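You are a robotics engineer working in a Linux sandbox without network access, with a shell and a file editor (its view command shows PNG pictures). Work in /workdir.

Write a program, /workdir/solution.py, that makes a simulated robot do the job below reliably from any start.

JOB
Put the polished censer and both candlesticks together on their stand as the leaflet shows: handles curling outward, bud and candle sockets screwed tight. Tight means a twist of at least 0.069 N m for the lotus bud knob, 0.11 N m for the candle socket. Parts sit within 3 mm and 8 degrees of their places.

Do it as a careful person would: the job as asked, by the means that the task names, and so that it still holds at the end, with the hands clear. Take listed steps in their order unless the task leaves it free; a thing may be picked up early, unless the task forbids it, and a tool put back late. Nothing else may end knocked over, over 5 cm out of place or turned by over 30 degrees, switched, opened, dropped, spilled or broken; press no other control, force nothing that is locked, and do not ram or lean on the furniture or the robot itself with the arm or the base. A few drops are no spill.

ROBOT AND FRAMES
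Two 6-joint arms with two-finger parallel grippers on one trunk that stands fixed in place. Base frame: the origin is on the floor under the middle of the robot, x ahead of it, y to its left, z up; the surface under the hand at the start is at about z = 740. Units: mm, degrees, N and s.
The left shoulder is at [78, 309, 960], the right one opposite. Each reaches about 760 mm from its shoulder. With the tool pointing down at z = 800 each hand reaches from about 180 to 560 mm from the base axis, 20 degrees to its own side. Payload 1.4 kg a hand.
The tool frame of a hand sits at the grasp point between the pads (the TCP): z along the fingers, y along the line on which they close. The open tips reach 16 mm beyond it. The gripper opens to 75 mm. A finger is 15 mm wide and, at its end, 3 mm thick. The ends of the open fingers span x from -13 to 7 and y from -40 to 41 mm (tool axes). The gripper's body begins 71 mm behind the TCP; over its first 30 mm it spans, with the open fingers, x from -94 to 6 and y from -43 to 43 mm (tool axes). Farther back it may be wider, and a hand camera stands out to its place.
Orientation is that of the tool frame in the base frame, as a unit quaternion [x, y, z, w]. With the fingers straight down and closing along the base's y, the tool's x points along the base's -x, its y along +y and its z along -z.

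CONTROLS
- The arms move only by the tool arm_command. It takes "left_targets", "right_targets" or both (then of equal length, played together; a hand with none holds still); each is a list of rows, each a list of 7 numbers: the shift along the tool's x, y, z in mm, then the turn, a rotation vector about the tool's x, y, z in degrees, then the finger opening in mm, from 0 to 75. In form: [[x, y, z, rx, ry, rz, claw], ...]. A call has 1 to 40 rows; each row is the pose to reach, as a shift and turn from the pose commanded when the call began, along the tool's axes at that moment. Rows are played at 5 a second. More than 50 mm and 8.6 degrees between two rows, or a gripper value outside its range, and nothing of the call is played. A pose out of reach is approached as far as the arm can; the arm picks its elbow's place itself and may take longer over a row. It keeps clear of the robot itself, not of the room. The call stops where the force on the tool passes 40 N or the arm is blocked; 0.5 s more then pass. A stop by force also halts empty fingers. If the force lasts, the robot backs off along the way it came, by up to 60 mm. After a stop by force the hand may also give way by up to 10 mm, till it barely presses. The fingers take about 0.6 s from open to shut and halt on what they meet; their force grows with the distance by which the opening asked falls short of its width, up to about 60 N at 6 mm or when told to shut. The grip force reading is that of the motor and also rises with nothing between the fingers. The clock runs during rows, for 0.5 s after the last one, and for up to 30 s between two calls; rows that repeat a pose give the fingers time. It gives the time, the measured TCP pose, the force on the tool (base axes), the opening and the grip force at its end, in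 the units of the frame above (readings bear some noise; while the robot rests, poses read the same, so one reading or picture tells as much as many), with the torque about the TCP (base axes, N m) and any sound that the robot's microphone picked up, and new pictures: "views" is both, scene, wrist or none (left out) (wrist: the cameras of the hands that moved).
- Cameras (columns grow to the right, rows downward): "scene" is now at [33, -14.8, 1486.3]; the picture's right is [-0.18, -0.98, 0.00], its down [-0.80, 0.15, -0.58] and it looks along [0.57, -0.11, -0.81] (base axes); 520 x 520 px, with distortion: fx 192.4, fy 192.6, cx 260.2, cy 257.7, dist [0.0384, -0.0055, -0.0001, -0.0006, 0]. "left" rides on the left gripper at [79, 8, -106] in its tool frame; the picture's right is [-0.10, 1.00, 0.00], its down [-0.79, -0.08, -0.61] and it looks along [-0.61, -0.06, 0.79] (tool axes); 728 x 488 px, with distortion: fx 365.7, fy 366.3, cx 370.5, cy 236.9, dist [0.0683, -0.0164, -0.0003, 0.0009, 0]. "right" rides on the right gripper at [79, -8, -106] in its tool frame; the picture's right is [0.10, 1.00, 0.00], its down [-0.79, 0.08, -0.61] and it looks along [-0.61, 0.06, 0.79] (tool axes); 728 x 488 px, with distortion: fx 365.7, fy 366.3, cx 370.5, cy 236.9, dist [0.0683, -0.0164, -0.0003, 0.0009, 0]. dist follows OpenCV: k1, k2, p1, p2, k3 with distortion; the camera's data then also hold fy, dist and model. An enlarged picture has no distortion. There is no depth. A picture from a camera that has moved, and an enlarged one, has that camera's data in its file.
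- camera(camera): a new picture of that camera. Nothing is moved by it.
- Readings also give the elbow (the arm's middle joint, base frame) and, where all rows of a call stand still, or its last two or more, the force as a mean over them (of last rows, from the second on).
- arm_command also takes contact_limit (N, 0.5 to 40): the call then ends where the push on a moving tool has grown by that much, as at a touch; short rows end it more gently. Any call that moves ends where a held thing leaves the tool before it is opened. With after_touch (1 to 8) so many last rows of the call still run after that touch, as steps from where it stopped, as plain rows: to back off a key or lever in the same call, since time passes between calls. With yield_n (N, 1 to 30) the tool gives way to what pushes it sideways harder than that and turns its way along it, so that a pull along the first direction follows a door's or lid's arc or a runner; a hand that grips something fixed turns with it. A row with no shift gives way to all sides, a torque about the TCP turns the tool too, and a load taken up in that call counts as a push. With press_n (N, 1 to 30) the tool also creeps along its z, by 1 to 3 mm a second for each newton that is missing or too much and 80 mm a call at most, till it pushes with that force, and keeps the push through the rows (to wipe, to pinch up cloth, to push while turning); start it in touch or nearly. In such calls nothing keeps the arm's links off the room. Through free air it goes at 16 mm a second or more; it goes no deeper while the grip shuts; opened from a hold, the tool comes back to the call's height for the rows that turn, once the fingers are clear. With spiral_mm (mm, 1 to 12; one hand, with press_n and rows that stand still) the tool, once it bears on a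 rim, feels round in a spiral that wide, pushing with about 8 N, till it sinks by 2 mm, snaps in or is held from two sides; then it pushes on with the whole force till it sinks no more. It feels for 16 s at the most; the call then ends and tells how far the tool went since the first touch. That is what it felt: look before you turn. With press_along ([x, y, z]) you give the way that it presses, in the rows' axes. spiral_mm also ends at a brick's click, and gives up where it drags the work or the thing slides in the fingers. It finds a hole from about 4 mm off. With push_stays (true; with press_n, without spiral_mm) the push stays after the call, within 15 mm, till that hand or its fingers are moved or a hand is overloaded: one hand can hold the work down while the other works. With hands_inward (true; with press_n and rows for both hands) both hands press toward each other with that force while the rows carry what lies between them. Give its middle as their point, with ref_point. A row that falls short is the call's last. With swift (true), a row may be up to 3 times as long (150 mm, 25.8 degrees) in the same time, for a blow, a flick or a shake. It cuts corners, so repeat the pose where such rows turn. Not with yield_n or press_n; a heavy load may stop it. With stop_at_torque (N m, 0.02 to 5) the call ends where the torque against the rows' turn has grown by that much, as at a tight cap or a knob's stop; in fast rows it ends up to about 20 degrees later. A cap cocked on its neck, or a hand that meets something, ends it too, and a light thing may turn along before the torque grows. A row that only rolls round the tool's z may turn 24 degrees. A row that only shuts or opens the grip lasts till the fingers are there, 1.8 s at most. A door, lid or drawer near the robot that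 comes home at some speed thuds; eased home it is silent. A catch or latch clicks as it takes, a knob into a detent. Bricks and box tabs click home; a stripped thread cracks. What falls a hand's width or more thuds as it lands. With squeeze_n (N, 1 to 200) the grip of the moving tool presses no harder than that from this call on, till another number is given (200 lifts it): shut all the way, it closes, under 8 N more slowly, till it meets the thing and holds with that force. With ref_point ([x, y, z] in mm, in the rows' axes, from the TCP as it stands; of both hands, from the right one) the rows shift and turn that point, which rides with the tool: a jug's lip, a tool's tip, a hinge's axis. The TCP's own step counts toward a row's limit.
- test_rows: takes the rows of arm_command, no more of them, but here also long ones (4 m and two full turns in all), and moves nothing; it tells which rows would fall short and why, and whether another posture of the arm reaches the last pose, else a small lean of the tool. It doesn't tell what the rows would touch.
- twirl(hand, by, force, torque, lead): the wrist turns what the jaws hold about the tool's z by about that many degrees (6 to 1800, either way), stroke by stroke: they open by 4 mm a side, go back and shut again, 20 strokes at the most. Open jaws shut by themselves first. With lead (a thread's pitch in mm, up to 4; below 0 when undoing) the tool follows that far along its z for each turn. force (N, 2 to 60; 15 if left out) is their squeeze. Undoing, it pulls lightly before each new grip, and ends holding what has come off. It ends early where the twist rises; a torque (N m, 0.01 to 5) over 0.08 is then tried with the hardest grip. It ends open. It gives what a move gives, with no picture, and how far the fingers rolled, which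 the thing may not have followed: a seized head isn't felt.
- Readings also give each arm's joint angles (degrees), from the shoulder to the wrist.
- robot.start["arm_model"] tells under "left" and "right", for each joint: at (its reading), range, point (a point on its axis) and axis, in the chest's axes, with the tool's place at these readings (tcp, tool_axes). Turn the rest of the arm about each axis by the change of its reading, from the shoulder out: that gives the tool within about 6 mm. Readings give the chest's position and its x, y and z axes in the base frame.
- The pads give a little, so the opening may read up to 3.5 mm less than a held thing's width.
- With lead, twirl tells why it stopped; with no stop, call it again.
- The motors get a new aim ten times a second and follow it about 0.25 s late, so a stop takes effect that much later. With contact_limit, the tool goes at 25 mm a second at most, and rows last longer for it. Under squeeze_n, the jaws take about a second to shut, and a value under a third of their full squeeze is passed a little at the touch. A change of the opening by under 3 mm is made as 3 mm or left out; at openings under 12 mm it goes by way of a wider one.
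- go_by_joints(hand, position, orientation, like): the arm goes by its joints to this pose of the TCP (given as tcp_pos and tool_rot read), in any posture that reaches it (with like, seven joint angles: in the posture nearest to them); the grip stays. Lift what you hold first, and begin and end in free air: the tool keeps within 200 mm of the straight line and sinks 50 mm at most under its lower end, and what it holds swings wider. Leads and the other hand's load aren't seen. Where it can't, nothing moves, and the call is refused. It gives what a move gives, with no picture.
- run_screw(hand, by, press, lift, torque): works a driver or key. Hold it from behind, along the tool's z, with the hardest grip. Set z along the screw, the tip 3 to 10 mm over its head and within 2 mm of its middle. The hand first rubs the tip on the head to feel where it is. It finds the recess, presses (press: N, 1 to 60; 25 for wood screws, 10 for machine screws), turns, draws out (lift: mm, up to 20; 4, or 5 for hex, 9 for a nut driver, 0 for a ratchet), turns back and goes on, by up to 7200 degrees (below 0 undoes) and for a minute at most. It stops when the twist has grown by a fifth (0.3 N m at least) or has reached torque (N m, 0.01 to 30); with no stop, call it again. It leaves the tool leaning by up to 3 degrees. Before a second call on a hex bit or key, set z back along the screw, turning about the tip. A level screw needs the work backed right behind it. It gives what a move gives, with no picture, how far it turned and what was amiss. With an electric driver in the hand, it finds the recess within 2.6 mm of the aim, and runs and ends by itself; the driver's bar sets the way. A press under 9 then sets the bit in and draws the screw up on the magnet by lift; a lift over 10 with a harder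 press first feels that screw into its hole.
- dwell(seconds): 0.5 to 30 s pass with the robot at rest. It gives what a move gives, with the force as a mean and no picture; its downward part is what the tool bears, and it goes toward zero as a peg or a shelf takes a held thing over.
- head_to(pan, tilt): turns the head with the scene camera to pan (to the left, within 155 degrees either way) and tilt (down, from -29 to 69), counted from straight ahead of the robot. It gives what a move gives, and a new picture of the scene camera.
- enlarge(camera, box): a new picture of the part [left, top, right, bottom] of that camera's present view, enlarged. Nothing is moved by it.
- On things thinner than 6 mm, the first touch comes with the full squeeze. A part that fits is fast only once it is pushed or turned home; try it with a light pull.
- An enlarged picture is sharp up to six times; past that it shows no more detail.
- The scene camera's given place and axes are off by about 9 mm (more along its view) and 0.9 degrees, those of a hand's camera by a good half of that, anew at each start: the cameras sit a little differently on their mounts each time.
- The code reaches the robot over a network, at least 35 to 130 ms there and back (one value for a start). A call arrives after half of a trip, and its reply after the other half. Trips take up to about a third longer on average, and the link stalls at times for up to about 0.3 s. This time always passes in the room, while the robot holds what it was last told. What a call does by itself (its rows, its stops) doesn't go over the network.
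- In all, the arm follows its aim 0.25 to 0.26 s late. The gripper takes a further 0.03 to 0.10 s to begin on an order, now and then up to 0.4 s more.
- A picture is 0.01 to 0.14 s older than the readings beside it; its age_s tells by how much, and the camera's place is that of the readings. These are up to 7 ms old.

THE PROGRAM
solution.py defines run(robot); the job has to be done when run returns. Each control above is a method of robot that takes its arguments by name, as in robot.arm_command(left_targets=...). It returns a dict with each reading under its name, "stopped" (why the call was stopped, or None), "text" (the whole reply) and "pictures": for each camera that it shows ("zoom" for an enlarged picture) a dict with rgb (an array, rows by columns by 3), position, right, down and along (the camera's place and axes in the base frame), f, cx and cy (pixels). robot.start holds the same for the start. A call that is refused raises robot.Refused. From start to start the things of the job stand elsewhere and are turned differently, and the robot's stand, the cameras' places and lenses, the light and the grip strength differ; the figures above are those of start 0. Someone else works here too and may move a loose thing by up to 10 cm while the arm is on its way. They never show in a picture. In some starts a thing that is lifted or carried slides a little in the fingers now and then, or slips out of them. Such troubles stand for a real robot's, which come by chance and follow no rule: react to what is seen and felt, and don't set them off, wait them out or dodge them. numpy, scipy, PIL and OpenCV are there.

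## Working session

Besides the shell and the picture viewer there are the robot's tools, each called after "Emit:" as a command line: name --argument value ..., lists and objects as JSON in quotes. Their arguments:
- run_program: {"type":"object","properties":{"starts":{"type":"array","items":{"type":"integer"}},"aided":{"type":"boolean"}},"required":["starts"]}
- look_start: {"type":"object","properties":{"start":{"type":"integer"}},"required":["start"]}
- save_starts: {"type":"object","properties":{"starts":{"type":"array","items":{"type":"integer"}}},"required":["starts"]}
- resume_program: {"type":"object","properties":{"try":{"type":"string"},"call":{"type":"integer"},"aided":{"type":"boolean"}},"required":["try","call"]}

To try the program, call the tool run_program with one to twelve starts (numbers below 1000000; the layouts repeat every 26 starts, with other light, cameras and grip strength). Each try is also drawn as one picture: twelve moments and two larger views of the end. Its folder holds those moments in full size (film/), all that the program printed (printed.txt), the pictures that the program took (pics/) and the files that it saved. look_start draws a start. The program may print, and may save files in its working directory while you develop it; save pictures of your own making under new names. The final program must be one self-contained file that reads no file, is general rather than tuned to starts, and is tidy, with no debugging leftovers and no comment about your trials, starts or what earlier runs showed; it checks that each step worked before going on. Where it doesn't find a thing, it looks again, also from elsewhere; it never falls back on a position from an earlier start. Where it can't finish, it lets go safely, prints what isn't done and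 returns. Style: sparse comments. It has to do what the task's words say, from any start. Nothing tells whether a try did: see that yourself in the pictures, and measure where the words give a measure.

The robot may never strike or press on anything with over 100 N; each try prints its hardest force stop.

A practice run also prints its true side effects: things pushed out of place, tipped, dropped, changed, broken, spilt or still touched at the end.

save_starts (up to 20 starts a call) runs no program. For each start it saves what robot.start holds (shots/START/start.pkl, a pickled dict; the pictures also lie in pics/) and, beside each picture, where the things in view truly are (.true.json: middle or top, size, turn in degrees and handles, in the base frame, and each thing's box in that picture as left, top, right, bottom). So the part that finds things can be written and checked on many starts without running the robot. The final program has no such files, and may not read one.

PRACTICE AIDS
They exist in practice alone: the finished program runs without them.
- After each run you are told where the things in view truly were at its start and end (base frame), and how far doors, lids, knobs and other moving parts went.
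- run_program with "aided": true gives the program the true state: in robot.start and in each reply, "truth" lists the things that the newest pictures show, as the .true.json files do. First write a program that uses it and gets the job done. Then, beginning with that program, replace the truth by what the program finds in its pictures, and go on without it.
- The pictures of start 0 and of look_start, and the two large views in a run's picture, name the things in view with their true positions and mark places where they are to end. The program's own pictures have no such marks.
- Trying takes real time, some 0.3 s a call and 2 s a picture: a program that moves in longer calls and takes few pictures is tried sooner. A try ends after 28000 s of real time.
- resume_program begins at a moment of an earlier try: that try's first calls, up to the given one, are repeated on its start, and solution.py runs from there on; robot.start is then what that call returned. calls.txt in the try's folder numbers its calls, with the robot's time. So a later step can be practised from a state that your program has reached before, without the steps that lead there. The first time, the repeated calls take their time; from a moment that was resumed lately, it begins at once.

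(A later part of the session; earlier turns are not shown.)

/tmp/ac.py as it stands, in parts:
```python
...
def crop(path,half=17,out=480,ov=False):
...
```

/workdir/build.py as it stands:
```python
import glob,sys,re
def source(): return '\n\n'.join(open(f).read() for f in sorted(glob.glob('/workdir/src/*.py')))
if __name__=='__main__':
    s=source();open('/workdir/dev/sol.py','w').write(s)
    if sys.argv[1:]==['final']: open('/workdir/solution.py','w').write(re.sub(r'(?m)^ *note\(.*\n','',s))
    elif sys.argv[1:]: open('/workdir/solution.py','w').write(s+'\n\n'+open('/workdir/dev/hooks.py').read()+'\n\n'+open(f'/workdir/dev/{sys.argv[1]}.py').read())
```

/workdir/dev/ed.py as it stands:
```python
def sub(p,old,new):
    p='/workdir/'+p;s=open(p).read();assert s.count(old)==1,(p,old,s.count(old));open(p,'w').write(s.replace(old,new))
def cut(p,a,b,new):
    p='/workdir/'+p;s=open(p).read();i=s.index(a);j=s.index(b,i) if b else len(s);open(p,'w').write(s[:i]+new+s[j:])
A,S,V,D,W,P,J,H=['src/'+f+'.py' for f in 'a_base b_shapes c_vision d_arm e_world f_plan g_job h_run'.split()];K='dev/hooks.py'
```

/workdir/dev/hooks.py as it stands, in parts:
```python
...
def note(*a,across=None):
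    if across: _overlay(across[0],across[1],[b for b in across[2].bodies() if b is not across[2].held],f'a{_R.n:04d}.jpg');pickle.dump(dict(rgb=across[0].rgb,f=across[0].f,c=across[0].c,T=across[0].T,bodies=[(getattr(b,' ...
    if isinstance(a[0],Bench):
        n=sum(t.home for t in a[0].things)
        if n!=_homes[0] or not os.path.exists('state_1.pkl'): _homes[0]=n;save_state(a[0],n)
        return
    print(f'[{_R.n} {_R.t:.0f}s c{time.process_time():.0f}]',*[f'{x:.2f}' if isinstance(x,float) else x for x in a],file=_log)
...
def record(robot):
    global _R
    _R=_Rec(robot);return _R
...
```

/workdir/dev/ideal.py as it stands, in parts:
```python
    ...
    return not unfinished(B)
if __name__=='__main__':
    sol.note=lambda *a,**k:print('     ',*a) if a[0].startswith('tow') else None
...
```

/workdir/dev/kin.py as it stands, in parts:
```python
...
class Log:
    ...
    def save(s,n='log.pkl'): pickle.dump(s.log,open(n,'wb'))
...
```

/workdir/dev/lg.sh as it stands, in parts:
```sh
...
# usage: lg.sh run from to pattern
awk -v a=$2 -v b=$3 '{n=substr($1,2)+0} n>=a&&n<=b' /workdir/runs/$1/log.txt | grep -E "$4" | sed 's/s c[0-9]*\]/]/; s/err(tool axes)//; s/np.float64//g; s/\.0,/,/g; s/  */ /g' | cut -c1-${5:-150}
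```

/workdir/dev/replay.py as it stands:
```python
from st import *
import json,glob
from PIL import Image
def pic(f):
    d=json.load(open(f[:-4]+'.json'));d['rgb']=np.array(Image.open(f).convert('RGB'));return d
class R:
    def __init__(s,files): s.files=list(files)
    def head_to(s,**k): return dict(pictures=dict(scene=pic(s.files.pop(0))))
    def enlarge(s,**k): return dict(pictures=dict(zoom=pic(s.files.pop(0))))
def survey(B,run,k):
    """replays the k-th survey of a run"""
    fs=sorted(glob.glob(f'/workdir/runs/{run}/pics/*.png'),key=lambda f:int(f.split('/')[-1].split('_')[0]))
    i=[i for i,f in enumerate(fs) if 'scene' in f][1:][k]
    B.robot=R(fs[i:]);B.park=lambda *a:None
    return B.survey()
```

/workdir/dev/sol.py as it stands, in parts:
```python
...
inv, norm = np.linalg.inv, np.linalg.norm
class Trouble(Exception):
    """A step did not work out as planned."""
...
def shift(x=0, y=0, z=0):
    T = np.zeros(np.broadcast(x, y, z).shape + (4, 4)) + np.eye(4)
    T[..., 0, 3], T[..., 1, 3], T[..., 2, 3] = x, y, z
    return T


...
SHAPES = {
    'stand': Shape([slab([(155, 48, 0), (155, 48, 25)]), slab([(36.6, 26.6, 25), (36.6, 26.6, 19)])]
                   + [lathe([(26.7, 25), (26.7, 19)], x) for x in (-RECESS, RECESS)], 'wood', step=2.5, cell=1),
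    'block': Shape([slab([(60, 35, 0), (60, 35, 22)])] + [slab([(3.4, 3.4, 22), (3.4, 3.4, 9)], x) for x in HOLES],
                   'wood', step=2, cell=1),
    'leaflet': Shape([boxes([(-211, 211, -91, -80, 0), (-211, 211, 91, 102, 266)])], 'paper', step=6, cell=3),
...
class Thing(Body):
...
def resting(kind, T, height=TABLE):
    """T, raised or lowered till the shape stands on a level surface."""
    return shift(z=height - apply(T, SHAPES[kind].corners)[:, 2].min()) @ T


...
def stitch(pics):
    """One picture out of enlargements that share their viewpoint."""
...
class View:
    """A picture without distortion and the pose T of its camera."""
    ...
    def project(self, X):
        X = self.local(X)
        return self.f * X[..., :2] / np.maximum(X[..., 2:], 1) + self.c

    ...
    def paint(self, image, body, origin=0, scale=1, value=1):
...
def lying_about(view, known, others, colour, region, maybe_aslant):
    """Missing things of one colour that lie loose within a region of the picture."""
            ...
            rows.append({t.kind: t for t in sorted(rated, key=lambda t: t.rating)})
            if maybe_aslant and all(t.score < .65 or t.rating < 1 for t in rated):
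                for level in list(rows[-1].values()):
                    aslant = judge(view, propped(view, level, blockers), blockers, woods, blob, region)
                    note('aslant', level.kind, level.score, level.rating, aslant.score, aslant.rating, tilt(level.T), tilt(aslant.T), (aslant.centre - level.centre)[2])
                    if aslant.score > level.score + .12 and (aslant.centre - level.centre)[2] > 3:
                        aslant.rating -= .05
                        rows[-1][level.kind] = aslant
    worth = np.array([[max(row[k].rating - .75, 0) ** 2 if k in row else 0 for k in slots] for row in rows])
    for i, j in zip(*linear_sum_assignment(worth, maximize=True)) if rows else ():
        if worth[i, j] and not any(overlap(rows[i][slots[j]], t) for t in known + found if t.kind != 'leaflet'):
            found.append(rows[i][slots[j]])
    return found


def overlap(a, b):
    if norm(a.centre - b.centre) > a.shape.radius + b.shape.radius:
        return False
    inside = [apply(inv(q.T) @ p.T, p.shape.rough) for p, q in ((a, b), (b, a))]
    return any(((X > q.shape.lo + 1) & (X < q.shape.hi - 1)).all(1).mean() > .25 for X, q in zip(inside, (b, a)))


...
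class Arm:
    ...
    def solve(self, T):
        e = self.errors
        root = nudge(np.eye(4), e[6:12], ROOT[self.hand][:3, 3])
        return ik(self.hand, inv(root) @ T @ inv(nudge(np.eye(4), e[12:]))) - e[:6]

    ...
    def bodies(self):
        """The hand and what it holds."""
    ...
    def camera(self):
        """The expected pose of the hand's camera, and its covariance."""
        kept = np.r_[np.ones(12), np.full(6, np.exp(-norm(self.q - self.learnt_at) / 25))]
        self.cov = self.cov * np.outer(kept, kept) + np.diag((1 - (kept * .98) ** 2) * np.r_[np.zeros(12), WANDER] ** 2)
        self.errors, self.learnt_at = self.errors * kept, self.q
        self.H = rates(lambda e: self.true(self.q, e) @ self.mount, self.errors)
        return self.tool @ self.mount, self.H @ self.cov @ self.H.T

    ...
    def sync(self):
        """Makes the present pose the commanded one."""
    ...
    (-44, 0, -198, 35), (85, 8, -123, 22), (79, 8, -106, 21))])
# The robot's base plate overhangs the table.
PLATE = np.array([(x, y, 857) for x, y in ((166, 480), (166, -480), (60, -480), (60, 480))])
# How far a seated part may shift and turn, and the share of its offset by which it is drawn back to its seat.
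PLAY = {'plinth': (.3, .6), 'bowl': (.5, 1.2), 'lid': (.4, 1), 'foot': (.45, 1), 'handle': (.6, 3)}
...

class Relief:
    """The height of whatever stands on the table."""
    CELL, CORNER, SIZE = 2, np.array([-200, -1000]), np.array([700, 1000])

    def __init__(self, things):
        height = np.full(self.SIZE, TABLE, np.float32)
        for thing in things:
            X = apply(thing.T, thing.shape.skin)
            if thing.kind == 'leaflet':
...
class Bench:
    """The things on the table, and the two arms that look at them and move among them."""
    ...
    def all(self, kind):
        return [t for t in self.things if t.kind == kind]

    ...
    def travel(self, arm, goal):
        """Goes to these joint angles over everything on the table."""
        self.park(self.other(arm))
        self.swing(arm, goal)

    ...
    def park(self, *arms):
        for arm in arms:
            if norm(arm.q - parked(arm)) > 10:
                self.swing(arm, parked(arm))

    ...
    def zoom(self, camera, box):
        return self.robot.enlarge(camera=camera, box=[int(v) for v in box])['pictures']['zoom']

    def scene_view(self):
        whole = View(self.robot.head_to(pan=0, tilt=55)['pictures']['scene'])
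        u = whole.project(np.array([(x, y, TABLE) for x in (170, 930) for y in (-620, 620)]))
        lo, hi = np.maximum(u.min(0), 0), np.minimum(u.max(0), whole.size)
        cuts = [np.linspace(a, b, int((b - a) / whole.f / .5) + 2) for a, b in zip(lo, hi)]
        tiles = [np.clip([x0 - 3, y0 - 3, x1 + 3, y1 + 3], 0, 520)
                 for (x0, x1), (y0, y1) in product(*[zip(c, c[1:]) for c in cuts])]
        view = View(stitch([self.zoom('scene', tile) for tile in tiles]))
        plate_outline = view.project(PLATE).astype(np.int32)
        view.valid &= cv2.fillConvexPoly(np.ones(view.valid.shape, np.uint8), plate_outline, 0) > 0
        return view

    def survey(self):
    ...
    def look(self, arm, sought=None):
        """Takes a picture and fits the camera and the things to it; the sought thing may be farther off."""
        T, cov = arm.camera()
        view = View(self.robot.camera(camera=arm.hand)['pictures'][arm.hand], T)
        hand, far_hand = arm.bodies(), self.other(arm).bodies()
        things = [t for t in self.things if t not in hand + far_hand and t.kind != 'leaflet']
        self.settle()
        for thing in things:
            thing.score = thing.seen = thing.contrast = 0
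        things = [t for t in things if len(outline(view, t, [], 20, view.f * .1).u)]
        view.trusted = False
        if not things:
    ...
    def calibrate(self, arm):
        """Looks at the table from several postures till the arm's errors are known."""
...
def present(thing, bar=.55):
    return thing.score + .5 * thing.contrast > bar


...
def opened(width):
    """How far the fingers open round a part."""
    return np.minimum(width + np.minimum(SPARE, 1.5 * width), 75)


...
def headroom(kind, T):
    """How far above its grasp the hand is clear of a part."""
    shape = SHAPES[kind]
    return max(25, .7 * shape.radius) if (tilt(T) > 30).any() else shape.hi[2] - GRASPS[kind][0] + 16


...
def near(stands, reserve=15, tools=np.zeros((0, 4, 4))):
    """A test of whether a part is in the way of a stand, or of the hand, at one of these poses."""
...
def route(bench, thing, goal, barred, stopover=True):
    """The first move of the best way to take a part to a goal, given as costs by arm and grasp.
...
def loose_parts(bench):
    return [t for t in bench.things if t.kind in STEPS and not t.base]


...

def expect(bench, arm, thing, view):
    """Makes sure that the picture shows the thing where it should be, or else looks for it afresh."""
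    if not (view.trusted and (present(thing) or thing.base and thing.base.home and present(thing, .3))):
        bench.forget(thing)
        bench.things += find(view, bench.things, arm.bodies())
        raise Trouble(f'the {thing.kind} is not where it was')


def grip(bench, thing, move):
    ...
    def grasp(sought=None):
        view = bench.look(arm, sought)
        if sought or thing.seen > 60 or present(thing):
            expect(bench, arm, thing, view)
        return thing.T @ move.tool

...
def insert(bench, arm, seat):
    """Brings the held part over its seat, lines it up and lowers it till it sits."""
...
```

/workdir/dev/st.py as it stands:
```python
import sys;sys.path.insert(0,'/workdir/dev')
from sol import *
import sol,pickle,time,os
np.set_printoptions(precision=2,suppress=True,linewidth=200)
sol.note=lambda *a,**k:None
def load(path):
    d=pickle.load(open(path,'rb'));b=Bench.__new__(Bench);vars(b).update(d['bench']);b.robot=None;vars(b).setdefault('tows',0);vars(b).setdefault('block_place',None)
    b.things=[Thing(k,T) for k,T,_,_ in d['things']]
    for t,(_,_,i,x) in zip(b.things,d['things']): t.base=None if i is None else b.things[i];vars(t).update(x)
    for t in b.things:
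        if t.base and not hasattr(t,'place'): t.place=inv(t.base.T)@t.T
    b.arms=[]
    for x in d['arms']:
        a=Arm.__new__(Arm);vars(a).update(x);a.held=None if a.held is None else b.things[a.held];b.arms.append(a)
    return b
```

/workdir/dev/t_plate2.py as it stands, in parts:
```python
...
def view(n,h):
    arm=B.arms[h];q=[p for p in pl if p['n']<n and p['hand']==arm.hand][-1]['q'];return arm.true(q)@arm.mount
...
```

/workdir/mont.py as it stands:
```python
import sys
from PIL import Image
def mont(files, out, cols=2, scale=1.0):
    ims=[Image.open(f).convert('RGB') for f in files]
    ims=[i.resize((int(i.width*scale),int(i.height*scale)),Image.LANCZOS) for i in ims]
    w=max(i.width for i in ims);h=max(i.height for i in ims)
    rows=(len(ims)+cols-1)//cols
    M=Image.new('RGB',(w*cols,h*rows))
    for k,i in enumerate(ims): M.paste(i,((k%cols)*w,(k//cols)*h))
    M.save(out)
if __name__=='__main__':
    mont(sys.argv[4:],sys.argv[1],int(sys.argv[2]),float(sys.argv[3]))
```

```bash
cd /workdir/dev; export OPENBLAS_NUM_THREADS=1; cat > t_swap.py <<'EOF'
from replay import *
import sys
from multiprocessing import Pool
def one(run):
    B=Bench.__new__(Bench);B.things=[];B.scene_error=None;B.rng=np.random.default_rng(0);B.arms=[]
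    got=[]
    def spy(w,**k):
        f=sys._getframe(1)
        if f.f_locals['colour']=='brass' and not got:
            got.append((f.f_locals['slots'],[{k:(x.rating,x.score,x.centre) for k,x in row.items()} for row in f.f_locals['rows']]))
        return linear_sum_assignment(w,**k)
    sol.linear_sum_assignment=spy
    try: survey(B,run,0)
    except Exception as e: return run,None,repr(e)
    return run,got[0],[(t.kind,t.T,t.score) for t in B.things]
if __name__=='__main__':
    runs=[os.path.basename(d) for p in '048 049 054 056 064 065 043 047 061'.split() for d in sorted(glob.glob(f'/workdir/runs/{p}_*'))]
    with Pool(2) as p: out=p.map(one,runs,1)
    pickle.dump(out,open('swaps.pkl','wb'))
EOF
time python t_swap.py; cat > t_swap2.py <<'EOF'
import pickle,numpy as np
from scipy.optimize import linear_sum_assignment as lsa
for run,g,th in pickle.load(open('swaps.pkl','rb')):
    if g is None: print(run,th);continue
    slots,rows=g;res=[]
    for name,f in (('sq',lambda r:max(r-.75,0)**2),('lin',lambda r:max(r-.75,0))):
        w=np.array([[f(row[k][0]) if k in row else 0 for k in slots] for row in rows])
        i,j=lsa(w,maximize=True);lab={a:slots[b] for a,b in zip(i,j) if w[a,b]>0};tot=w[i,j].sum();alt=[]
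        for a,k in lab.items():
            v=w.copy();v[a,[s==k for s in slots]]=0;x,y=lsa(v,maximize=True)
            alt.append((round(tot-v[x,y].sum(),3),k,slots[y[list(x).index(a)]] if a in x else None))
        res.append((lab,sorted(alt,key=lambda t:t[0])[0]))
    print(run,len(rows),len(res[0][0]),'SAME' if res[0][0]==res[1][0] else 'DIFF',*[f'{float(r[1][0]):.3f} {r[1][1]}>{r[1][2]}' for r in res])
EOF
python t_swap2.py
```

```text
048_start16 12 12 SAME 0.030 foot>foot 0.129 dish>lid
048_start17 12 12 SAME 0.104 foot>foot 0.215 dish>lid
048_start18 12 12 SAME 0.077 socket>socket 0.226 dish>lid
048_start19 12 12 SAME 0.042 dish>lid 0.087 dish>lid
049_start20 12 12 SAME 0.041 foot>foot 0.124 lid>dish
049_start21 12 12 SAME 0.057 foot>foot 0.143 lid>dish
049_start22 12 12 SAME 0.016 socket>socket 0.106 foot>lid
049_start23 12 12 SAME 0.066 lid>dish 0.094 lid>dish
049_start24 12 12 SAME 0.056 socket>socket 0.161 dish>lid
049_start25 12 12 SAME 0.059 foot>foot 0.172 lid>dish
054_start26 12 12 SAME 0.067 foot>foot 0.165 dish>lid
054_start27 12 12 SAME 0.091 foot>foot 0.157 dish>lid
054_start28 12 12 SAME 0.118 foot>foot 0.252 dish>lid
054_start29 12 12 SAME 0.089 foot>foot 0.178 dish>lid
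056_start30 12 12 SAME 0.091 foot>foot 0.179 dish>lid
056_start31 12 12 SAME 0.095 foot>foot 0.224 dish>lid
056_start32 12 12 SAME 0.079 foot>foot 0.191 dish>lid
056_start34 12 12 SAME 0.050 foot>foot 0.189 dish>lid
056_start35 12 12 SAME 0.108 foot>foot 0.226 dish>lid
056_start36 12 12 SAME 0.062 foot>foot 0.127 lid>dish
056_start37 12 12 SAME 0.033 foot>foot 0.090 dish>lid
056_start38 12 12 SAME 0.039 foot>foot 0.087 foot>lid
064_start39 12 12 SAME 0.082 foot>foot 0.189 dish>lid
064_start40 12 12 SAME 0.076 foot>foot 0.155 dish>lid
064_start41 12 12 SAME 0.095 foot>foot 0.183 lid>dish
064_start42 12 12 SAME 0.078 foot>foot 0.137 dish>lid
065_start43 12 12 SAME 0.110 foot>foot 0.203 dish>lid
065_start44 12 12 SAME 0.050 socket>socket 0.223 socket>socket
065_start45 12 12 SAME 0.084 foot>foot 0.219 dish>lid
065_start46 12 12 SAME 0.086 foot>foot 0.182 lid>dish
065_start47 12 12 SAME 0.099 foot>foot 0.212 dish>lid
065_start48 12 12 DIFF 0.004 dish>dish 0.063 socket>socket
043_start0 12 12 SAME 0.070 foot>foot 0.174 lid>dish
043_start11 12 12 SAME 0.074 foot>foot 0.181 dish>lid
043_start12 12 12 SAME 0.071 foot>foot 0.183 dish>lid
043_start14 12 12 SAME 0.098 foot>foot 0.195 dish>lid
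047_start11 12 12 SAME 0.073 foot>foot 0.198 dish>lid
047_start13 12 12 SAME 0.103 foot>foot 0.228 dish>lid
047_start2 12 12 SAME 0.093 foot>foot 0.166 dish>lid
047_start5 12 12 SAME 0.070 foot>foot 0.150 dish>lid
061_start7 12 12 SAME 0.094 foot>foot 0.236 dish>lid
real	2m8.455s
user	4m5.756s
sys	0m1.373s
```

```bash
cd /workdir; for r in 056_start34 056_start36 054_start29 049_start24; do echo == $r; grep -n "bring bud\|picked bud\|TROUBLE\|set down\|DONE bud\|survey gone\|SLID" runs/$r/log.txt | awk '/bring bud/{f=1} f{print} /DONE bud/{exit}' | sed 's/s c[0-9]*\]/]/; s/  */ /g; s/np.float64//g' | cut -c1-150; done
```

```text
== 056_start34
109:[190 247] bring bud right 16.65 [327.34 -74.82 750.7 ] True
111:[195 263] TROUBLE the bud is not where it was []
115:[208 272] survey gone [] new [] missing []
117:[208 272] bring bud right 16.58 [284.7 8.79 750.7 ] True
121:[217 292] picked bud [ 0.29 0.31 1.57 -0.21 0.11 0.05] 19.50 21.00
128:[226 304] set down [-1.22 -1.19 0.23 -0.48 0.49 -0.09] 0 3 16.12 [307.9 43.68 750.7 ]
130:[229 308] bring bud left 11.69 [298.9 28.89 750.7 ] True
134:[240 334] picked bud [ 0.24 0.28 0.85 -0.03 0.26 -0.92] 19.80 21.00
141:[249 348] set down [-1.33 1.07 0.7 0.35 0.17 -0.17] 0 5 8.64 [300. 30. 740.]
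143:[252 352] bring bud left 0.67 [298.04 31.83 755.8 ] False
147:[261 364] picked bud [-0.06 0.38 1. 0.14 0.16 -0.01] 19.50 21.00
194:[352 574] DONE bud 0.38 0.46 []
== 056_start36
88:[144 180] bring bud left 14.54 [ 296.61 -149.08 750.7 ] True
90:[149 198] TROUBLE the bud is not where it was []
94:[162 209] survey gone [] new [] missing []
96:[162 209] bring bud right 17.27 [ 295.95 -149.04 750.7 ] True
100:[170 226] TROUBLE the bud is not where it was []
104:[183 236] survey gone [] new ['bud'] missing []
107:[186 244] bring bud right 0.78 [ 295.18 -154.9 755.8 ] False
111:[198 267] picked bud [-0.57 0.09 0.1 -0.22 0.24 0.39] 19.40 21.00
114:[200 269] held bud SLID gap 19.4 err(tool axes) None tilt 9 None
136:[229 308] TROUBLE the bud has come off its thread []
140:[245 322] survey gone [] new ['bud'] missing []
142:[245 322] bring bud right 17.61 [ 451.11 -249.69 750.7 ] True
146:[254 342] picked bud [-1.48 -0.04 -1.07 -0.08 0.26 -0.26] 30.20 31.60
153:[261 353] set down [-4.47 0.6 -1.14 0.27 1.29 0.04] 0 3 17.38 [ 435.8 -330. 750.7]
155:[264 357] bring bud right 13.17 [ 415.26 -329.4 750.7 ] True
159:[275 377] picked bud [0.92 0.04 0.27 0.08 0.14 0.04] 19.40 21.00
166:[282 389] set down [-3.31 -0.57 -1.6 0.2 0.74 -0.22] 0 1 10.41 [ 360. -330. 740.]
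168:[285 394] bring bud right 0.86 [ 356.94 -330.2 755.8 ] False
172:[294 406] picked bud [ 0.48 0.39 0.36 -0.15 -0.04 -0.17] 19.40 21.00
223:[400 627] DONE bud 0.55 0.53 []
== 054_start29
130:[241 352] bring bud right 12.25 [ 431.93 -126.46 750.7 ] True
134:[249 369] TROUBLE the bud is not where it was []
138:[262 378] survey gone [] new [] missing []
139:[262 378] bring bud left 12.85 [ 432.04 -127.9 750.7 ] True
144:[272 399] picked bud [ 0.2 -0.31 0.28 -0.29 0.26 -0.72] 19.70 21.00
151:[279 412] set down [-1.67 2.69 -2.93 0.61 0.76 0.11] 0 1 10.82 [360. -90. 740.]
152:[282 416] bring bud left 0.58 [357.14 -87.2 755.8 ] False
156:[292 431] picked bud [ 0.45 1.17 -1.15 0.71 0.11 -0.01] 19.70 21.00
203:[383 639] DONE bud 0.49 0.46 []
== 049_start24
124:[225 329] bring bud right 11.41 [291.87 87.66 750.7 ] True
126:[230 347] TROUBLE the bud is not where it was []
130:[243 358] survey gone [] new [] missing []
131:[243 358] bring bud right 12.35 [291.7 88.13 750.7 ] True
135:[253 380] picked bud [-0.07 0.14 0.5 0.04 0.02 0.03] 19.80 21.00
142:[260 393] set down [-0.35 -2.69 -1.18 -0.33 0.41 -0.25] 0 1 10.20 [240. -60. 740.]
143:[263 397] bring bud left 0.43 [239.48 -62.17 755.8 ] False
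148:[278 425] picked bud [-0.48 -0.39 0.24 -0.04 -0.12 0.19] 19.50 21.00
199:[374 639] DONE bud 0.41 0.49 []
```

```bash
cd /workdir; sed -n 88,106p runs/056_start36/log.txt | cut -c1-170; sed -n 114,137p runs/056_start36/log.txt | cut -c1-170; echo; sed -n 130,135p runs/054_start29/log.txt| cut -c1-170; sed -n 124,127p runs/049_start24/log.txt| cut -c1-170; ls runs/056_start36/o01[4-7]* runs/054_start29/o024* runs/049_start24/o023*
```

```text
[144 180s c23] bring bud left 14.54 [ 296.61 -149.08  750.7 ] True
[149 198s c23] look left True d [ 3.6  3.  -3.9  0.7  0.2 -0.1] stan0.72/0.0 foot0.82/0.9 stem0.63/0.9 bud0.31/0.4 sock0.73/0.9
[149 198s c23] TROUBLE the bud is not where it was []
[162 209s c24] inspect lid 437 0.50 0.52 0.63 [-0.1 -0.1 -1.2  0.6  0.2  0. ]
[162 209s c24] inspect bowl 829 0.56 0.37 0.58 [-0.  -0.  -0.2 -0.1 -0.4 -0.1]
[162 209s c24] inspect plinth 890 0.53 0.55 0.62 [-0.2 -0.2 -2.2  0.  -0.7  0.3]
[162 209s c24] survey gone [] new [] missing []
[162 209s c24] STATE 4
[162 209s c28] bring bud right 17.27 [ 295.95 -149.04  750.7 ] True
[165 221s c28] look right True d [ 0.6 -0.1 -0.2  0.3 -0.1 -0. ] stan0.65/0.2 stem0.70/0.4 plin0.29/0.3 sock0.66/0.8
[167 223s c29] look right True d [ 0.1  0.4  0.4  0.1 -0.1  0. ] stan0.63/0.1 stem0.72/0.5 sock0.66/0.8
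[170 226s c29] look right True d [ 0.1 -0.4 -0.1 -0.  -0.  -0. ] stan0.61/0.1 stem0.75/0.5 sock0.65/0.8
[170 226s c29] TROUBLE the bud is not where it was []
[183 236s c30] inspect lid 437 0.59 0.52 0.64 [-0.   0.1 -0.8  0.2  0.4  0. ]
[183 236s c30] inspect bowl 820 0.59 0.37 0.57 [ 0.  -0.   0.3 -0.2 -0.3 -0.1]
[183 236s c30] inspect plinth 894 0.51 0.53 0.67 [-0.1 -0.1 -2.1  0.  -0.4 -0.2]
[183 236s c30] survey gone [] new ['bud'] missing []
[183 236s c30] STATE 4
[186 244s c30] look left True d [ 0.7 -1.3  0.7 -0.1 -0.1 -0.2] stan0.81/0.9 dish0.74/0.7 foot0.93/1.0 bowl0.66/0.4 stem0.68/0.7 sock0.61/1.0
[200 269s c32] held bud SLID gap 19.4 err(tool axes) None tilt 9 None
[203 275s c33] look right True d [ 0.6  0.7  0.6 -0.   0.5  0. ] bloc0.69/0.7 stan0.76/0.5 lid0.59/0.3 foot0.74/0.8 dish0.78/0.7 stem0.67/1.0 bowl0.63/0.6 plin0.65/0.6 di
[203 275s c33] fits 29.13 0.51 [ 0.2  0.1  0.1 -0.1  0.1  0. ] 33.53 0.51 [ 3.  -0.1 -4.8 -0.7 -3.3  0.1]
[203 275s c33] held bud  gap 19.4 err(tool axes) None tilt 1 None
[205 277s c33] look right True d [-0.3 -0.1 -0.3 -0.1  0.1 -0. ] stan0.73/0.5 lid0.63/0.3 foot0.73/0.8 dish0.80/0.6 stem0.67/1.0 bowl0.67/0.5 plin0.66/0.5 dish0.64/0.7 so
[205 277s c33] fits 28.98 0.51 [ 0.1  0.  -0.  -0.1  0.1  0. ] 31.62 0.49 [ 3.1 -0.1 -5.1 -0.6 -2.8  0.1]
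[205 277s c33] held bud  gap 19.4 err(tool axes) None tilt 0 None
[205 277s c33] over [-0.36  0.33  5.09 -0.27  0.37 -0.15] left [-1.15 -0.3   0.24]
[210 282s c34] look right True d [ 0.3  0.   0.3  0.  -0.1 -0. ] bloc0.68/0.6 stan0.73/0.5 lid0.64/0.3 foot0.72/0.8 dish0.77/0.6 stem0.68/1.0 bowl0.65/0.5 plin0.66/0.5 di
[210 282s c34] fits 28.39 0.50 [ 0.1  0.   0.  -0.1  0.1  0. ] 29.14 0.48 [ 3.  -0.2 -5.  -0.5 -3.   0. ]
[210 282s c34] held bud  gap 19.4 err(tool axes) None tilt 0 None
[210 282s c34] over [ 1.25  0.41  3.   -0.3   0.04 -0.15] left [ 0.74 -0.01 -0.12]
[217 290s c34] look right True d [-0.1 -0.   0.2  0.   0.  -0. ] stan0.73/0.5 lid0.63/0.3 foot0.73/0.9 dish0.77/0.6 stem0.68/1.0 bowl0.67/0.5 plin0.65/0.5 dish0.66/0.7 so
[217 290s c35] fits 20.90 0.45 [ 0.2  0.   0.  -0.1  0.1  0. ] 23.50 0.44 [ 3.4 -0.1 -4.9 -0.6 -2.2  0.1]
[217 290s c35] held bud  gap 19.4 err(tool axes) None tilt 0 None
[217 290s c35] over [ 0.01 -0.21  1.28 -0.37  0.3  -0.12] left [-0.19 -0.37  0.08]
[224 299s c35] entry [-0.88 -0.89 -5.03 -0.82  0.89 -0.13]
[225 299s c35] look right True d [ 0.1  0.1  0.4  0.1 -0.  -0. ] stan0.71/0.4 lid0.62/0.2 foot0.75/0.8 dish0.78/0.6 stem0.66/1.0 bowl0.66/0.5 plin0.68/0.5 dish0.66/0.7 so
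[225 299s c35] fits 23.48 0.47 [ 0.3  0.   0.  -0.1  0.2  0. ] 31.79 0.50 [ 3.4 -0.1 -5.  -0.7 -2.3  0.1]
[225 299s c35] held bud  gap 19.4 err(tool axes) None tilt 1 None
[225 299s c35] entry [-0.69 -0.7  -4.59 -0.84  0.93 -0.11]
[227 304s c35] TEXT heard: thud
[229 308s c35] TROUBLE the bud has come off its thread []
[245 322s c36] inspect lid 437 0.54 0.53 0.61 [ 0.   0.2  0.3 -0.2  0.6  0. ]

[241 352s c52] bring bud right 12.25 [ 431.93 -126.46  750.7 ] True
[246 366s c53] look right True d [ 2.2  2.  -0.7 -0.6 -0.5  0.2] foot0.82/0.9 dish0.70/0.4 bud0.33/0.5 sock0.74/0.8
[246 366s c53] hover [-6.28 12.72  0.24 -0.48 -0.67 -2.78]
[249 369s c53] look right True d [ 0.2 -0.1  0.4  0.  -0.  -0. ] foot0.82/0.8 bud0.27/0.4 sock0.75/0.9
[249 369s c53] TROUBLE the bud is not where it was []
[262 378s c54] inspect bowl 824 0.61 0.41 0.62 [-0.   0.   0.4 -0.  -0.1  0. ]
[225 329s c60] bring bud right 11.41 [291.87  87.66 750.7 ] True
[230 347s c61] look right True d [ 0.6  0.7 -1.1  0.2 -0.2  0.1] stan0.71/0.3 bowl0.49/0.6 sock0.72/0.9 stem0.70/0.8 plin0.42/0.1 bud0.29/0.5 foot0.73/0.9
[230 347s c61] TROUBLE the bud is not where it was []
[243 358s c62] inspect bowl 801 0.62 0.45 0.62 [ 0.   0.   0.4 -0.  -0.2 -0.2]
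runs/049_start24/o0230.jpg
runs/054_start29/o0241.jpg
runs/054_start29/o0246.jpg
runs/054_start29/o0249.jpg
runs/056_start36/o0144.jpg
runs/056_start36/o0149.jpg
runs/056_start36/o0165.jpg
runs/056_start36/o0167.jpg
runs/056_start36/o0170.jpg
```

```bash
cd /workdir; python - <<'EOF'
from PIL import Image
fs=['049_start24/o0230','054_start29/o0246','054_start29/o0249','056_start36/o0149','056_start36/o0165','056_start36/o0170','056_start36/o0200','056_start36/o0225']
M=Image.new('RGB',(4*360,2*330))
for i,f in enumerate(fs):
    M.paste(Image.open(f'/workdir/runs/{f}.jpg').crop((280,130,460,295)).resize((360,330),Image.LANCZOS),(i%4*360,i//4*330))
M.save('/tmp/b.png')
EOF
```

```text
(no output)
```

View /tmp/b.png

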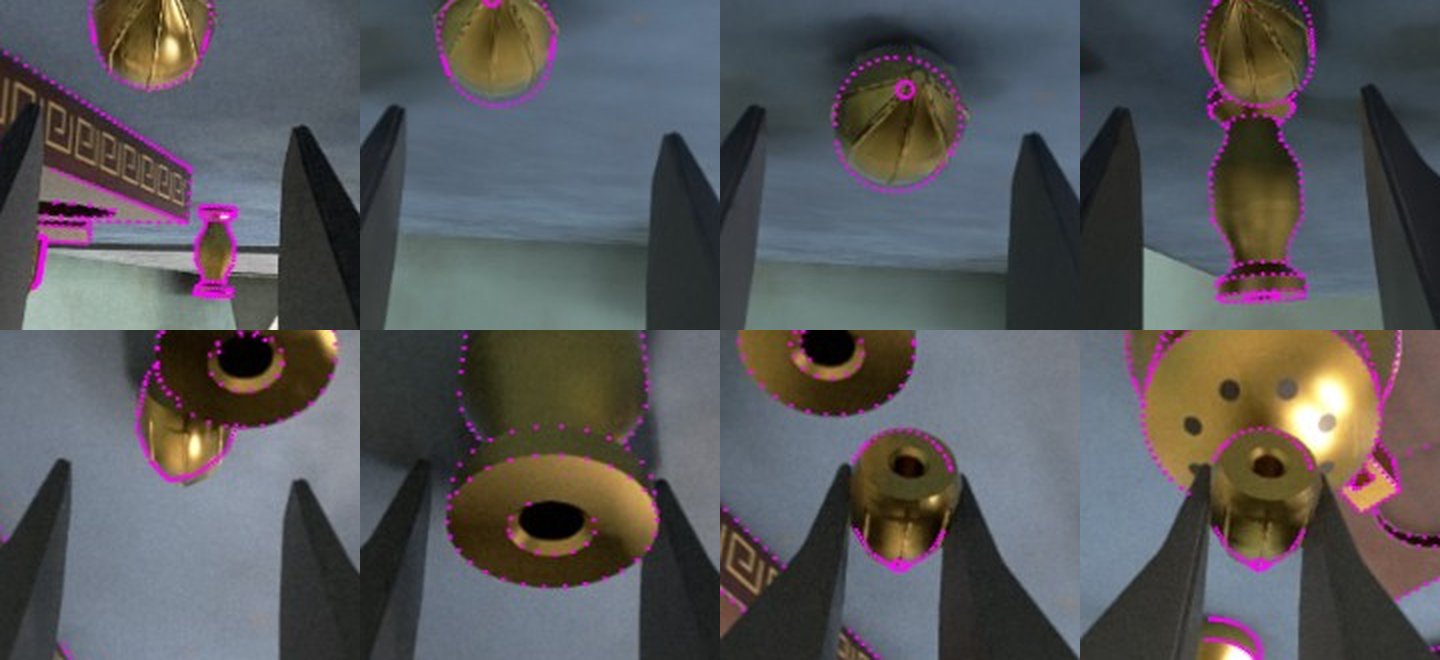

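```bash
cd /workdir; grep head_to runs/065_start45/calls.txt | tr '\n' ';'; ls runs/065_start45/pics/*.png | sed 's/.*\///; s/.png//' | sort -n | awk -F_ '$1>590 && $1<790 && $2!="zoom"' | tr '\n' ' '
```

```text
7 11.0 s head_to;124 202.8 s head_to;526 833.9 s head_to;565 879.4 s head_to;1004 1627.4 s head_to;592_right 597_right 600_right 611_scene 622_left 624_left 627_left 630_left 633_left 635_left 641_left 648_left 656_left 661_right 663_right 666_right 669_right 672_right 674_right 677_right 681_right 689_right 694_left 696_left 699_left 702_left 705_left 707_left 721_left 730_left 737_left 742_right 744_right 749_right 752_right 755_right 757_right 759_right 767_right 772_left 774_left 777_left 780_left 783_left 785_left 
```

```bash
cd /workdir; P=runs/065_start45/pics; L=$(ls $P/*.png | sed 's/.*\///' | sort -n | awk -F_ '$1>530 && $1<637 && $2!="zoom.png" && $2!="scene.png"'); echo $L; python mont.py /tmp/m45.png 5 0.4 $(for f in $L; do echo $P/$f; done)
```

```text
532_right.png 539_right.png 542_right.png 545_right.png 549_right.png 553_right.png 558_right.png 561_right.png 582_right.png 584_right.png 589_right.png 592_right.png 597_right.png 600_right.png 622_left.png 624_left.png 627_left.png 630_left.png 633_left.png 635_left.png
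```

View /tmp/m45.png

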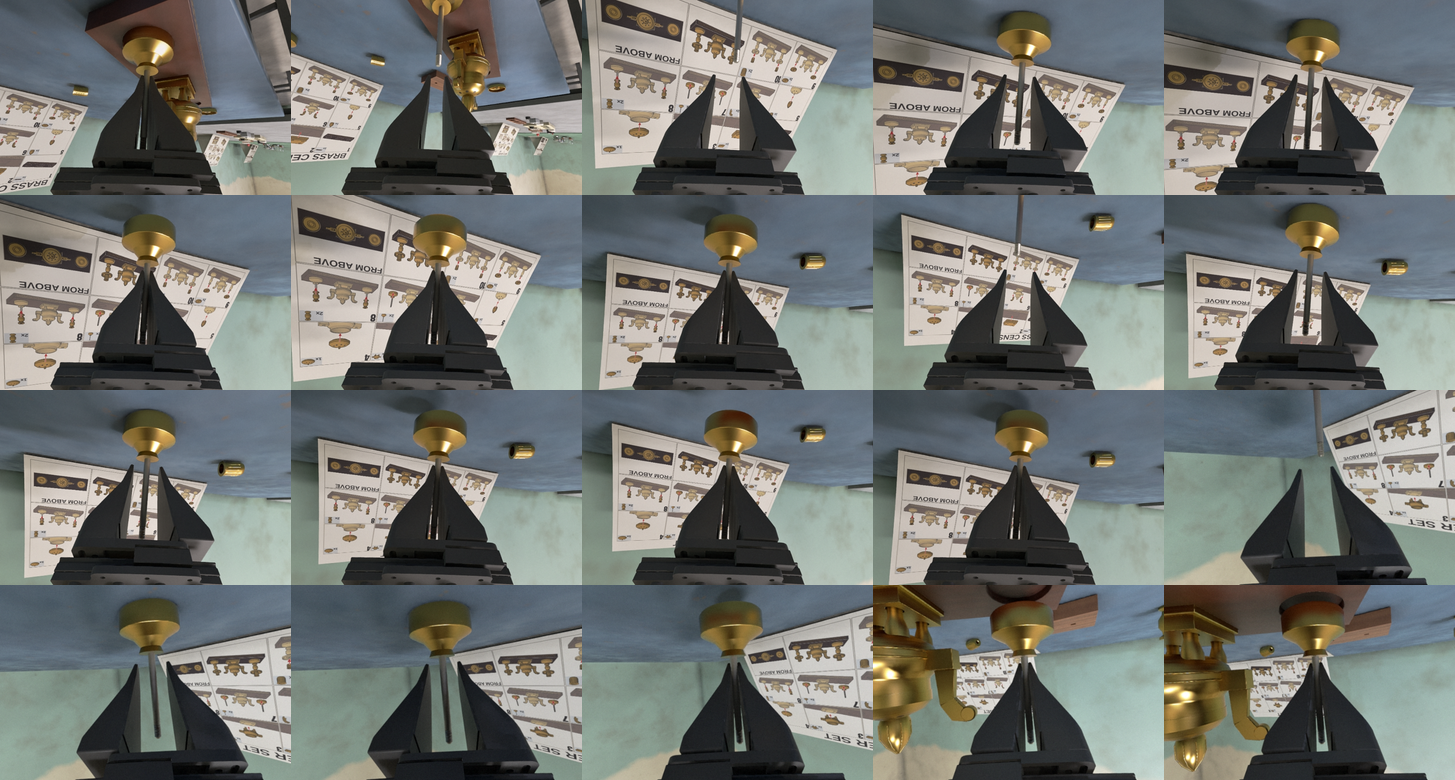

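```bash
cd /workdir; cat > /tmp/t3.py <<'EOF'
import sys;sys.path.insert(0,'/workdir/dev')
from ed import *
sub(V,"max(row[k].rating - .75, 0) ** 2 if k in row","max(row[k].rating - .75, 0) if k in row")
sub(W,"""# The robot's base plate overhangs the table.
PLATE = np.array([(x, y, 857) for x, y in ((166, 480), (166, -480), (60, -480), (60, 480))])
""","")
sub(W,"""class Relief:""",'''def mask_plate(view):
    """Leaves the robot's base plate, which overhangs the table, out of a view."""
    eye, pixels = view.T[:3, 3], np.indices(view.size[::-1], np.float32)[::-1].transpose(1, 2, 0)
    rays = (pixels - view.c) / view.f @ view.T[:3, :2].T + view.T[:3, 2]
    far = (857 - eye[2]) / np.minimum(rays[..., 2], -1e-3)
    view.valid &= (far < 0) | (eye[0] + far * rays[..., 0] > 166) | (abs(eye[1] + far * rays[..., 1]) > 480)
    return view


class Relief:''')
sub(W,"""        view = View(stitch([self.zoom('scene', tile) for tile in tiles]))
        plate_outline = view.project(PLATE).astype(np.int32)
        view.valid &= cv2.fillConvexPoly(np.ones(view.valid.shape, np.uint8), plate_outline, 0) > 0
        return view
""","""        return mask_plate(View(stitch([self.zoom('scene', tile) for tile in tiles])))
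""")
sub(W,"view = View(self.robot.camera(camera=arm.hand)['pictures'][arm.hand], T)","view = mask_plate(View(self.robot.camera(camera=arm.hand)['pictures'][arm.hand], T))")
sub(J,'''def expect(bench, arm, thing, view):''','''def confirm_kind(bench, arm, thing, view):
    """Renames a loose part that a close picture shows to be of another kind; its new namesakes are sought afresh."""
    loose = loose_parts(bench)
    region = cv2.dilate(view.paint(np.zeros(view.valid.shape, np.uint8), thing), np.ones((31, 31)))
    for other in lying_about(view, [t for t in bench.things if t not in loose], arm.bodies(), 'brass', region, False):
        note('kind', thing.kind, thing.score, thing.contrast, other.kind, other.score, other.contrast, other.rating, norm((other.centre - thing.centre)[:2]))
        if other.kind != thing.kind and other.score > thing.score + .2 and overlap(other, thing):
            bench.things = [t for t in bench.things if t not in loose or t.kind not in (thing.kind, other.kind)]
            bench.things.append(other)
            raise Trouble(f'the {other.kind} was taken for a {thing.kind}')


def expect(bench, arm, thing, view):''')
sub(J,"""        view = bench.look(arm, sought)
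        if sought or""","""        view = bench.look(arm, sought)
        if sought in loose_parts(bench) and not thing.lifts:
            confirm_kind(bench, arm, thing, view)
        if sought or""")
EOF
python /tmp/t3.py; cat > dev/x9.py <<'EOF'
def run(robot):
    robot=record(robot);B=Bench(robot)
    for arm in B.arms: arm.sync()
    B.survey()
    for arm in B.arms: B.calibrate(arm)
    B.survey()
    good=list(B.things);n=0
    alike=dict(lid=['dish'],dish=['lid','foot'],bud=['socket'],socket=['bud'],foot=['lid'],stem=[],plinth=[],bowl=[])
    for t in [t for t in loose_parts(B) if t.kind in alike]:
        for kind in [t.kind]+alike[t.kind]:
            x=t
            if kind!=t.kind:
                R=t.T.copy();R[:3,3]=0;x=Thing(kind,resting(kind,shift(*t.centre)@R@shift(*-SHAPES[kind].mid)))
            B.things=[x if y is t else y for y in good]
            try:
                m=route(B,x,None,near(B.all('stand')[0].T))
                if np.isinf(m.cost): note('no route',kind);continue
                arm=m.arm;arm.opening=float(opened(m.width))
                B.travel(arm,arm.solve(shift(z=headroom(kind,x.T))@x.T@m.tool))
                v=B.look(arm,x);note('TEST',t.kind,'as',kind,v.trusted,present(x),round(x.seen))
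                pickle.dump(dict(rgb=v.rgb,f=v.f,c=v.c,T=v.T,valid=v.valid,things=[(y.kind,y.T,y.score,y.contrast,y.base and B.things.index(y.base)) for y in B.things],i=B.things.index(x),hand=[(b.T) for b in arm.bodies()],truth=t.kind),open(f'kind{n}.pkl','wb'));n+=1
                confirm_kind(B,arm,x,v)
            except Trouble as e: note('TROUBLE',e)
    B.things=good;B.park(*B.arms)
EOF
python build.py x9
```

```text
(no output)
```

Emit:
run_program --starts '[48,36]' --aided true

```text
start 48: the program ran to its end; ended at 310 s after 134 calls; force stops 0; side effects: none; picture: runs/066_start48/film.png
truly, at the start (base frame, mm): altar stand middle [317.0, -106.0, 752.0], turned -89.0 degrees; censer plinth middle [208.0, -273.0, 751.0], turned -173.0 degrees; censer bowl middle [426.0, -406.0, 774.0], turned 144.0 degrees; censer lid middle [196.0, -139.0, 758.0], turned 173.0 degrees; censer handle middle [413.0, 212.0, 779.0], turned 17.0 degrees; candlestick foot middle [534.0, 52.0, 794.0], turned -31.0 degrees; candlestick stem middle [254.0, 178.0, 767.0], turned -113.0 degrees; wax dish middle [378.0, 344.0, 746.0], turned -135.0 degrees; censer handle middle [429.0, 158.0, 779.0], turned 17.0 degrees; candlestick foot middle [340.0, -556.0, 794.0], turned 51.0 degrees; candlestick stem middle [405.0, -202.0, 767.0], turned -106.0 degrees; wax dish middle [308.0, -365.0, 746.0], turned -177.0 degrees; lotus bud knob middle [401.0, 61.0, 750.0], turned 2.0 degrees; candle socket middle [192.0, 42.0, 751.0], turned 81.0 degrees; candle socket middle [417.0, -105.0, 751.0], turned 168.0 degrees; handle block middle [412.0, 182.0, 751.0], turned -73.0 degrees
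truly, at the end (base frame, mm): altar stand middle [317.0, -106.0, 752.0], turned -89.0 degrees; censer plinth middle [208.0, -273.0, 751.0], turned -173.0 degrees; censer bowl middle [426.0, -406.0, 774.0], turned 144.0 degrees; censer lid middle [196.0, -139.0, 758.0], turned 173.0 degrees; censer handle middle [413.0, 212.0, 779.0], turned 17.0 degrees; candlestick foot middle [534.0, 52.0, 794.0], turned -31.0 degrees; candlestick stem middle [254.0, 178.0, 767.0], turned -113.0 degrees; wax dish middle [378.0, 344.0, 746.0], turned -135.0 degrees; censer handle middle [429.0, 158.0, 779.0], turned 17.0 degrees; candlestick foot middle [340.0, -556.0, 794.0], turned 51.0 degrees; candlestick stem middle [405.0, -202.0, 767.0], turned -106.0 degrees; wax dish middle [308.0, -365.0, 746.0], turned -177.0 degrees; lotus bud knob middle [401.0, 61.0, 750.0], turned 2.0 degrees; candle socket middle [192.0, 42.0, 751.0], turned 81.0 degrees; candle socket middle [417.0, -105.0, 751.0], turned 168.0 degrees

start 36: the program ran to its end; ended at 343 s after 140 calls; force stops 0; side effects: none; picture: runs/066_start36/film.png
truly, at the start (base frame, mm): altar stand middle [412.0, -43.0, 752.0], turned -88.0 degrees; censer plinth middle [266.0, -29.0, 751.0], turned 4.0 degrees; censer bowl middle [291.0, -340.0, 774.0], turned -79.0 degrees; censer lid middle [577.0, -97.0, 758.0], turned 29.0 degrees; censer handle middle [502.0, 264.0, 779.0], turned -18.0 degrees; candlestick foot middle [561.0, 114.0, 794.0], turned 40.0 degrees; candlestick stem middle [369.0, 254.0, 767.0], turned 152.0 degrees; wax dish middle [271.0, 273.0, 746.0], turned -92.0 degrees; censer handle middle [485.0, 210.0, 779.0], turned -18.0 degrees; candlestick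 foot middle [524.0, -387.0, 794.0], turned -113.0 degrees; candlestick stem middle [293.0, -208.0, 767.0], turned 33.0 degrees; wax dish middle [558.0, -196.0, 746.0], turned -11.0 degrees; lotus bud knob middle [307.0, -152.0, 750.0], turned -97.0 degrees; candle socket middle [234.0, 72.0, 751.0], turned 151.0 degrees; candle socket middle [246.0, -161.0, 751.0], turned -9.0 degrees; handle block middle [484.0, 240.0, 751.0], turned -108.0 degrees
truly, at the end (base frame, mm): altar stand middle [412.0, -43.0, 752.0], turned -88.0 degrees; censer plinth middle [266.0, -29.0, 751.0], turned 4.0 degrees; censer bowl middle [291.0, -340.0, 774.0], turned -79.0 degrees; censer lid middle [577.0, -97.0, 758.0], turned 29.0 degrees; censer handle middle [502.0, 264.0, 779.0], turned -18.0 degrees; candlestick foot middle [561.0, 114.0, 794.0], turned 40.0 degrees; candlestick stem middle [369.0, 254.0, 767.0], turned 152.0 degrees; wax dish middle [271.0, 273.0, 746.0], turned -92.0 degrees; censer handle middle [485.0, 210.0, 779.0], turned -18.0 degrees; candlestick foot middle [524.0, -387.0, 794.0], turned -113.0 degrees; candlestick stem middle [293.0, -208.0, 767.0], turned 33.0 degrees; wax dish middle [525.0, -274.0, 746.0], turned -13.0 degrees; lotus bud knob middle [307.0, -152.0, 750.0], turned -97.0 degrees; candle socket middle [234.0, 72.0, 751.0], turned 151.0 degrees; candle socket middle [246.0, -161.0, 751.0], turned -9.0 degrees
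```

```bash
cd /workdir; for r in 066_start48 066_start36; do echo == $r; grep -E "TEST|kind|TROUBLE|no route|survey" runs/$r/log.txt | sed 's/^\[[^]]*\] //' | cut -c1-130 | tr '\n' '|' | sed 's/|TEST/\nTEST/g'; echo; done
```

```text
== 066_start48
survey gone [] new ['leaf', 'bloc', 'stan', 'hand', 'hand', 'foot', 'bowl', 'sock', 'stem', 'bud', 'dish', 'foot', 'dish', 'stem',|survey gone [] new [] missing []
TEST foot as foot True True 630|kind foot 0.66 0.74 lid 0.34 0.81 1.01 2.40
TEST foot as lid False False 610|kind lid 0.24 0.31 lid 0.25 0.38 0.90 1.73
TEST bowl as bowl True True 1908|kind bowl 0.56 0.64 bowl 0.57 0.63 1.19 0.02
TEST socket as socket True True 287|kind socket 0.76 0.95 socket 0.76 0.95 1.17 0.01
TEST socket as bud True True 251|kind bud 0.57 0.63 socket 0.85 0.94 1.20 1.07|TROUBLE the socket was taken for a bud
TEST stem as stem True True 597|kind stem 0.74 0.66 stem 0.74 0.67 1.20 0.00
TEST bud as bud True True 205|kind bud 0.78 0.91 bud 0.78 0.91 1.26 0.03
TEST bud as socket True False 495|kind socket 0.21 0.37 bud 0.39 0.86 1.04 11.18
TEST dish as dish True True 1342|kind dish 0.75 0.61 dish 0.75 0.61 1.30 0.00
TEST dish as lid True True 586|kind lid 0.60 0.84 dish 0.70 0.61 1.27 0.97
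TEST dish as foot True True 738|kind foot 0.33 0.67 dish 0.68 0.60 1.24 1.28|TROUBLE the dish was taken for a foot
TEST foot as foot True True 756|kind foot 0.67 0.58 lid 0.35 0.36 0.89 2.23
TEST foot as lid False False 577|kind lid 0.34 0.37 lid 0.33 0.39 0.93 2.47
TEST dish as dish True True 1356|kind dish 0.80 0.62 dish 0.80 0.62 1.34 0.01
TEST dish as lid True True 592|kind lid 0.64 0.85 dish 0.77 0.62 1.32 0.99
TEST dish as foot True True 752|kind foot 0.35 0.78 dish 0.73 0.64 1.28 0.93|TROUBLE the dish was taken for a foot
TEST stem as stem True True 635|kind stem 0.61 0.67 stem 0.61 0.64 1.15 0.01
TEST plinth as plinth True True 1841|kind plinth 0.67 0.88 plinth 0.67 0.88 1.31 0.01
TEST lid as lid True True 487|kind lid 0.53 0.81 lid 0.30 0.44 1.01 3.04
TEST lid as dish True False 1407|kind dish 0.20 0.39 dish 0.20 0.26 0.94 3.36
TEST socket as socket True True 221|kind socket 0.54 0.86 socket 0.70 0.95 1.28 0.64
TEST socket as bud True True 172|kind bud 0.51 0.65 socket 0.71 0.94 1.30 1.10|TROUBLE the socket was taken for a bud|
== 066_start36
survey gone [] new ['leaf', 'bloc', 'stan', 'hand', 'hand', 'lid', 'foot', 'dish', 'foot', 'stem', 'bowl', 'stem', 'bud', 'plin', |survey gone [] new [] missing []
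TEST lid as lid True True 628|kind lid 0.77 0.71 lid 0.76 0.70 1.23 0.00
TEST lid as dish True True 1237|kind dish 0.33 0.58 lid 0.73 0.63 1.22 1.97|TROUBLE the lid was taken for a dish
TEST foot as foot True True 610|kind foot 0.73 0.67 lid 0.46 0.76 1.06 2.49
TEST foot as lid True False 652|kind lid 0.29 0.35 lid 0.29 0.36 0.89 2.67
TEST dish as dish False False 1333
TEST dish as lid False False 602
TEST dish as foot False False 690
TEST foot as foot True True 807|kind foot 0.70 0.53 foot 0.21 0.40 0.87 49.36
TEST foot as lid False False 588|kind lid 0.30 0.27 dish 0.31 0.18 0.87 1.46
TEST stem as stem True True 677|kind stem 0.69 0.55 stem 0.69 0.56 1.19 0.02
TEST bowl as bowl True True 1787|kind bowl 0.58 0.71 bowl 0.58 0.71 1.22 0.06
TEST stem as stem True True 596|kind stem 0.70 0.67 stem 0.70 0.66 1.20 0.01
TEST bud as bud True True 277|kind bud 0.65 0.79 socket 0.27 0.54 0.97 11.68
TEST bud as socket True False 522|kind socket 0.21 0.24 bud 0.60 0.89 1.02 1.31|TROUBLE the bud was taken for a socket
TEST plinth as plinth True True 1946|kind plinth 0.65 0.83 plinth 0.66 0.83 1.21 0.01
TEST dish as dish True True 1434|kind dish 0.79 0.60 dish 0.80 0.59 1.32 0.00
TEST dish as lid True True 620|kind lid 0.67 0.82 dish 0.72 0.59 1.28 0.99
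TEST dish as foot True True 775|kind foot 0.33 0.68 dish 0.72 0.60 1.27 1.05|TROUBLE the dish was taken for a foot
TEST socket as socket True True 242|kind socket 0.76 0.96 socket 0.76 0.96 1.30 0.04
TEST socket as bud True True 189|kind bud 0.53 0.73 socket 0.75 0.93 1.29 1.00|TROUBLE the socket was taken for a bud
TEST socket as socket True True 259|kind socket 0.79 0.95 socket 0.79 0.95 1.14 0.07
TEST socket as bud True True 212|kind bud 0.57 0.69 socket 0.76 0.96 1.27 0.83|
```

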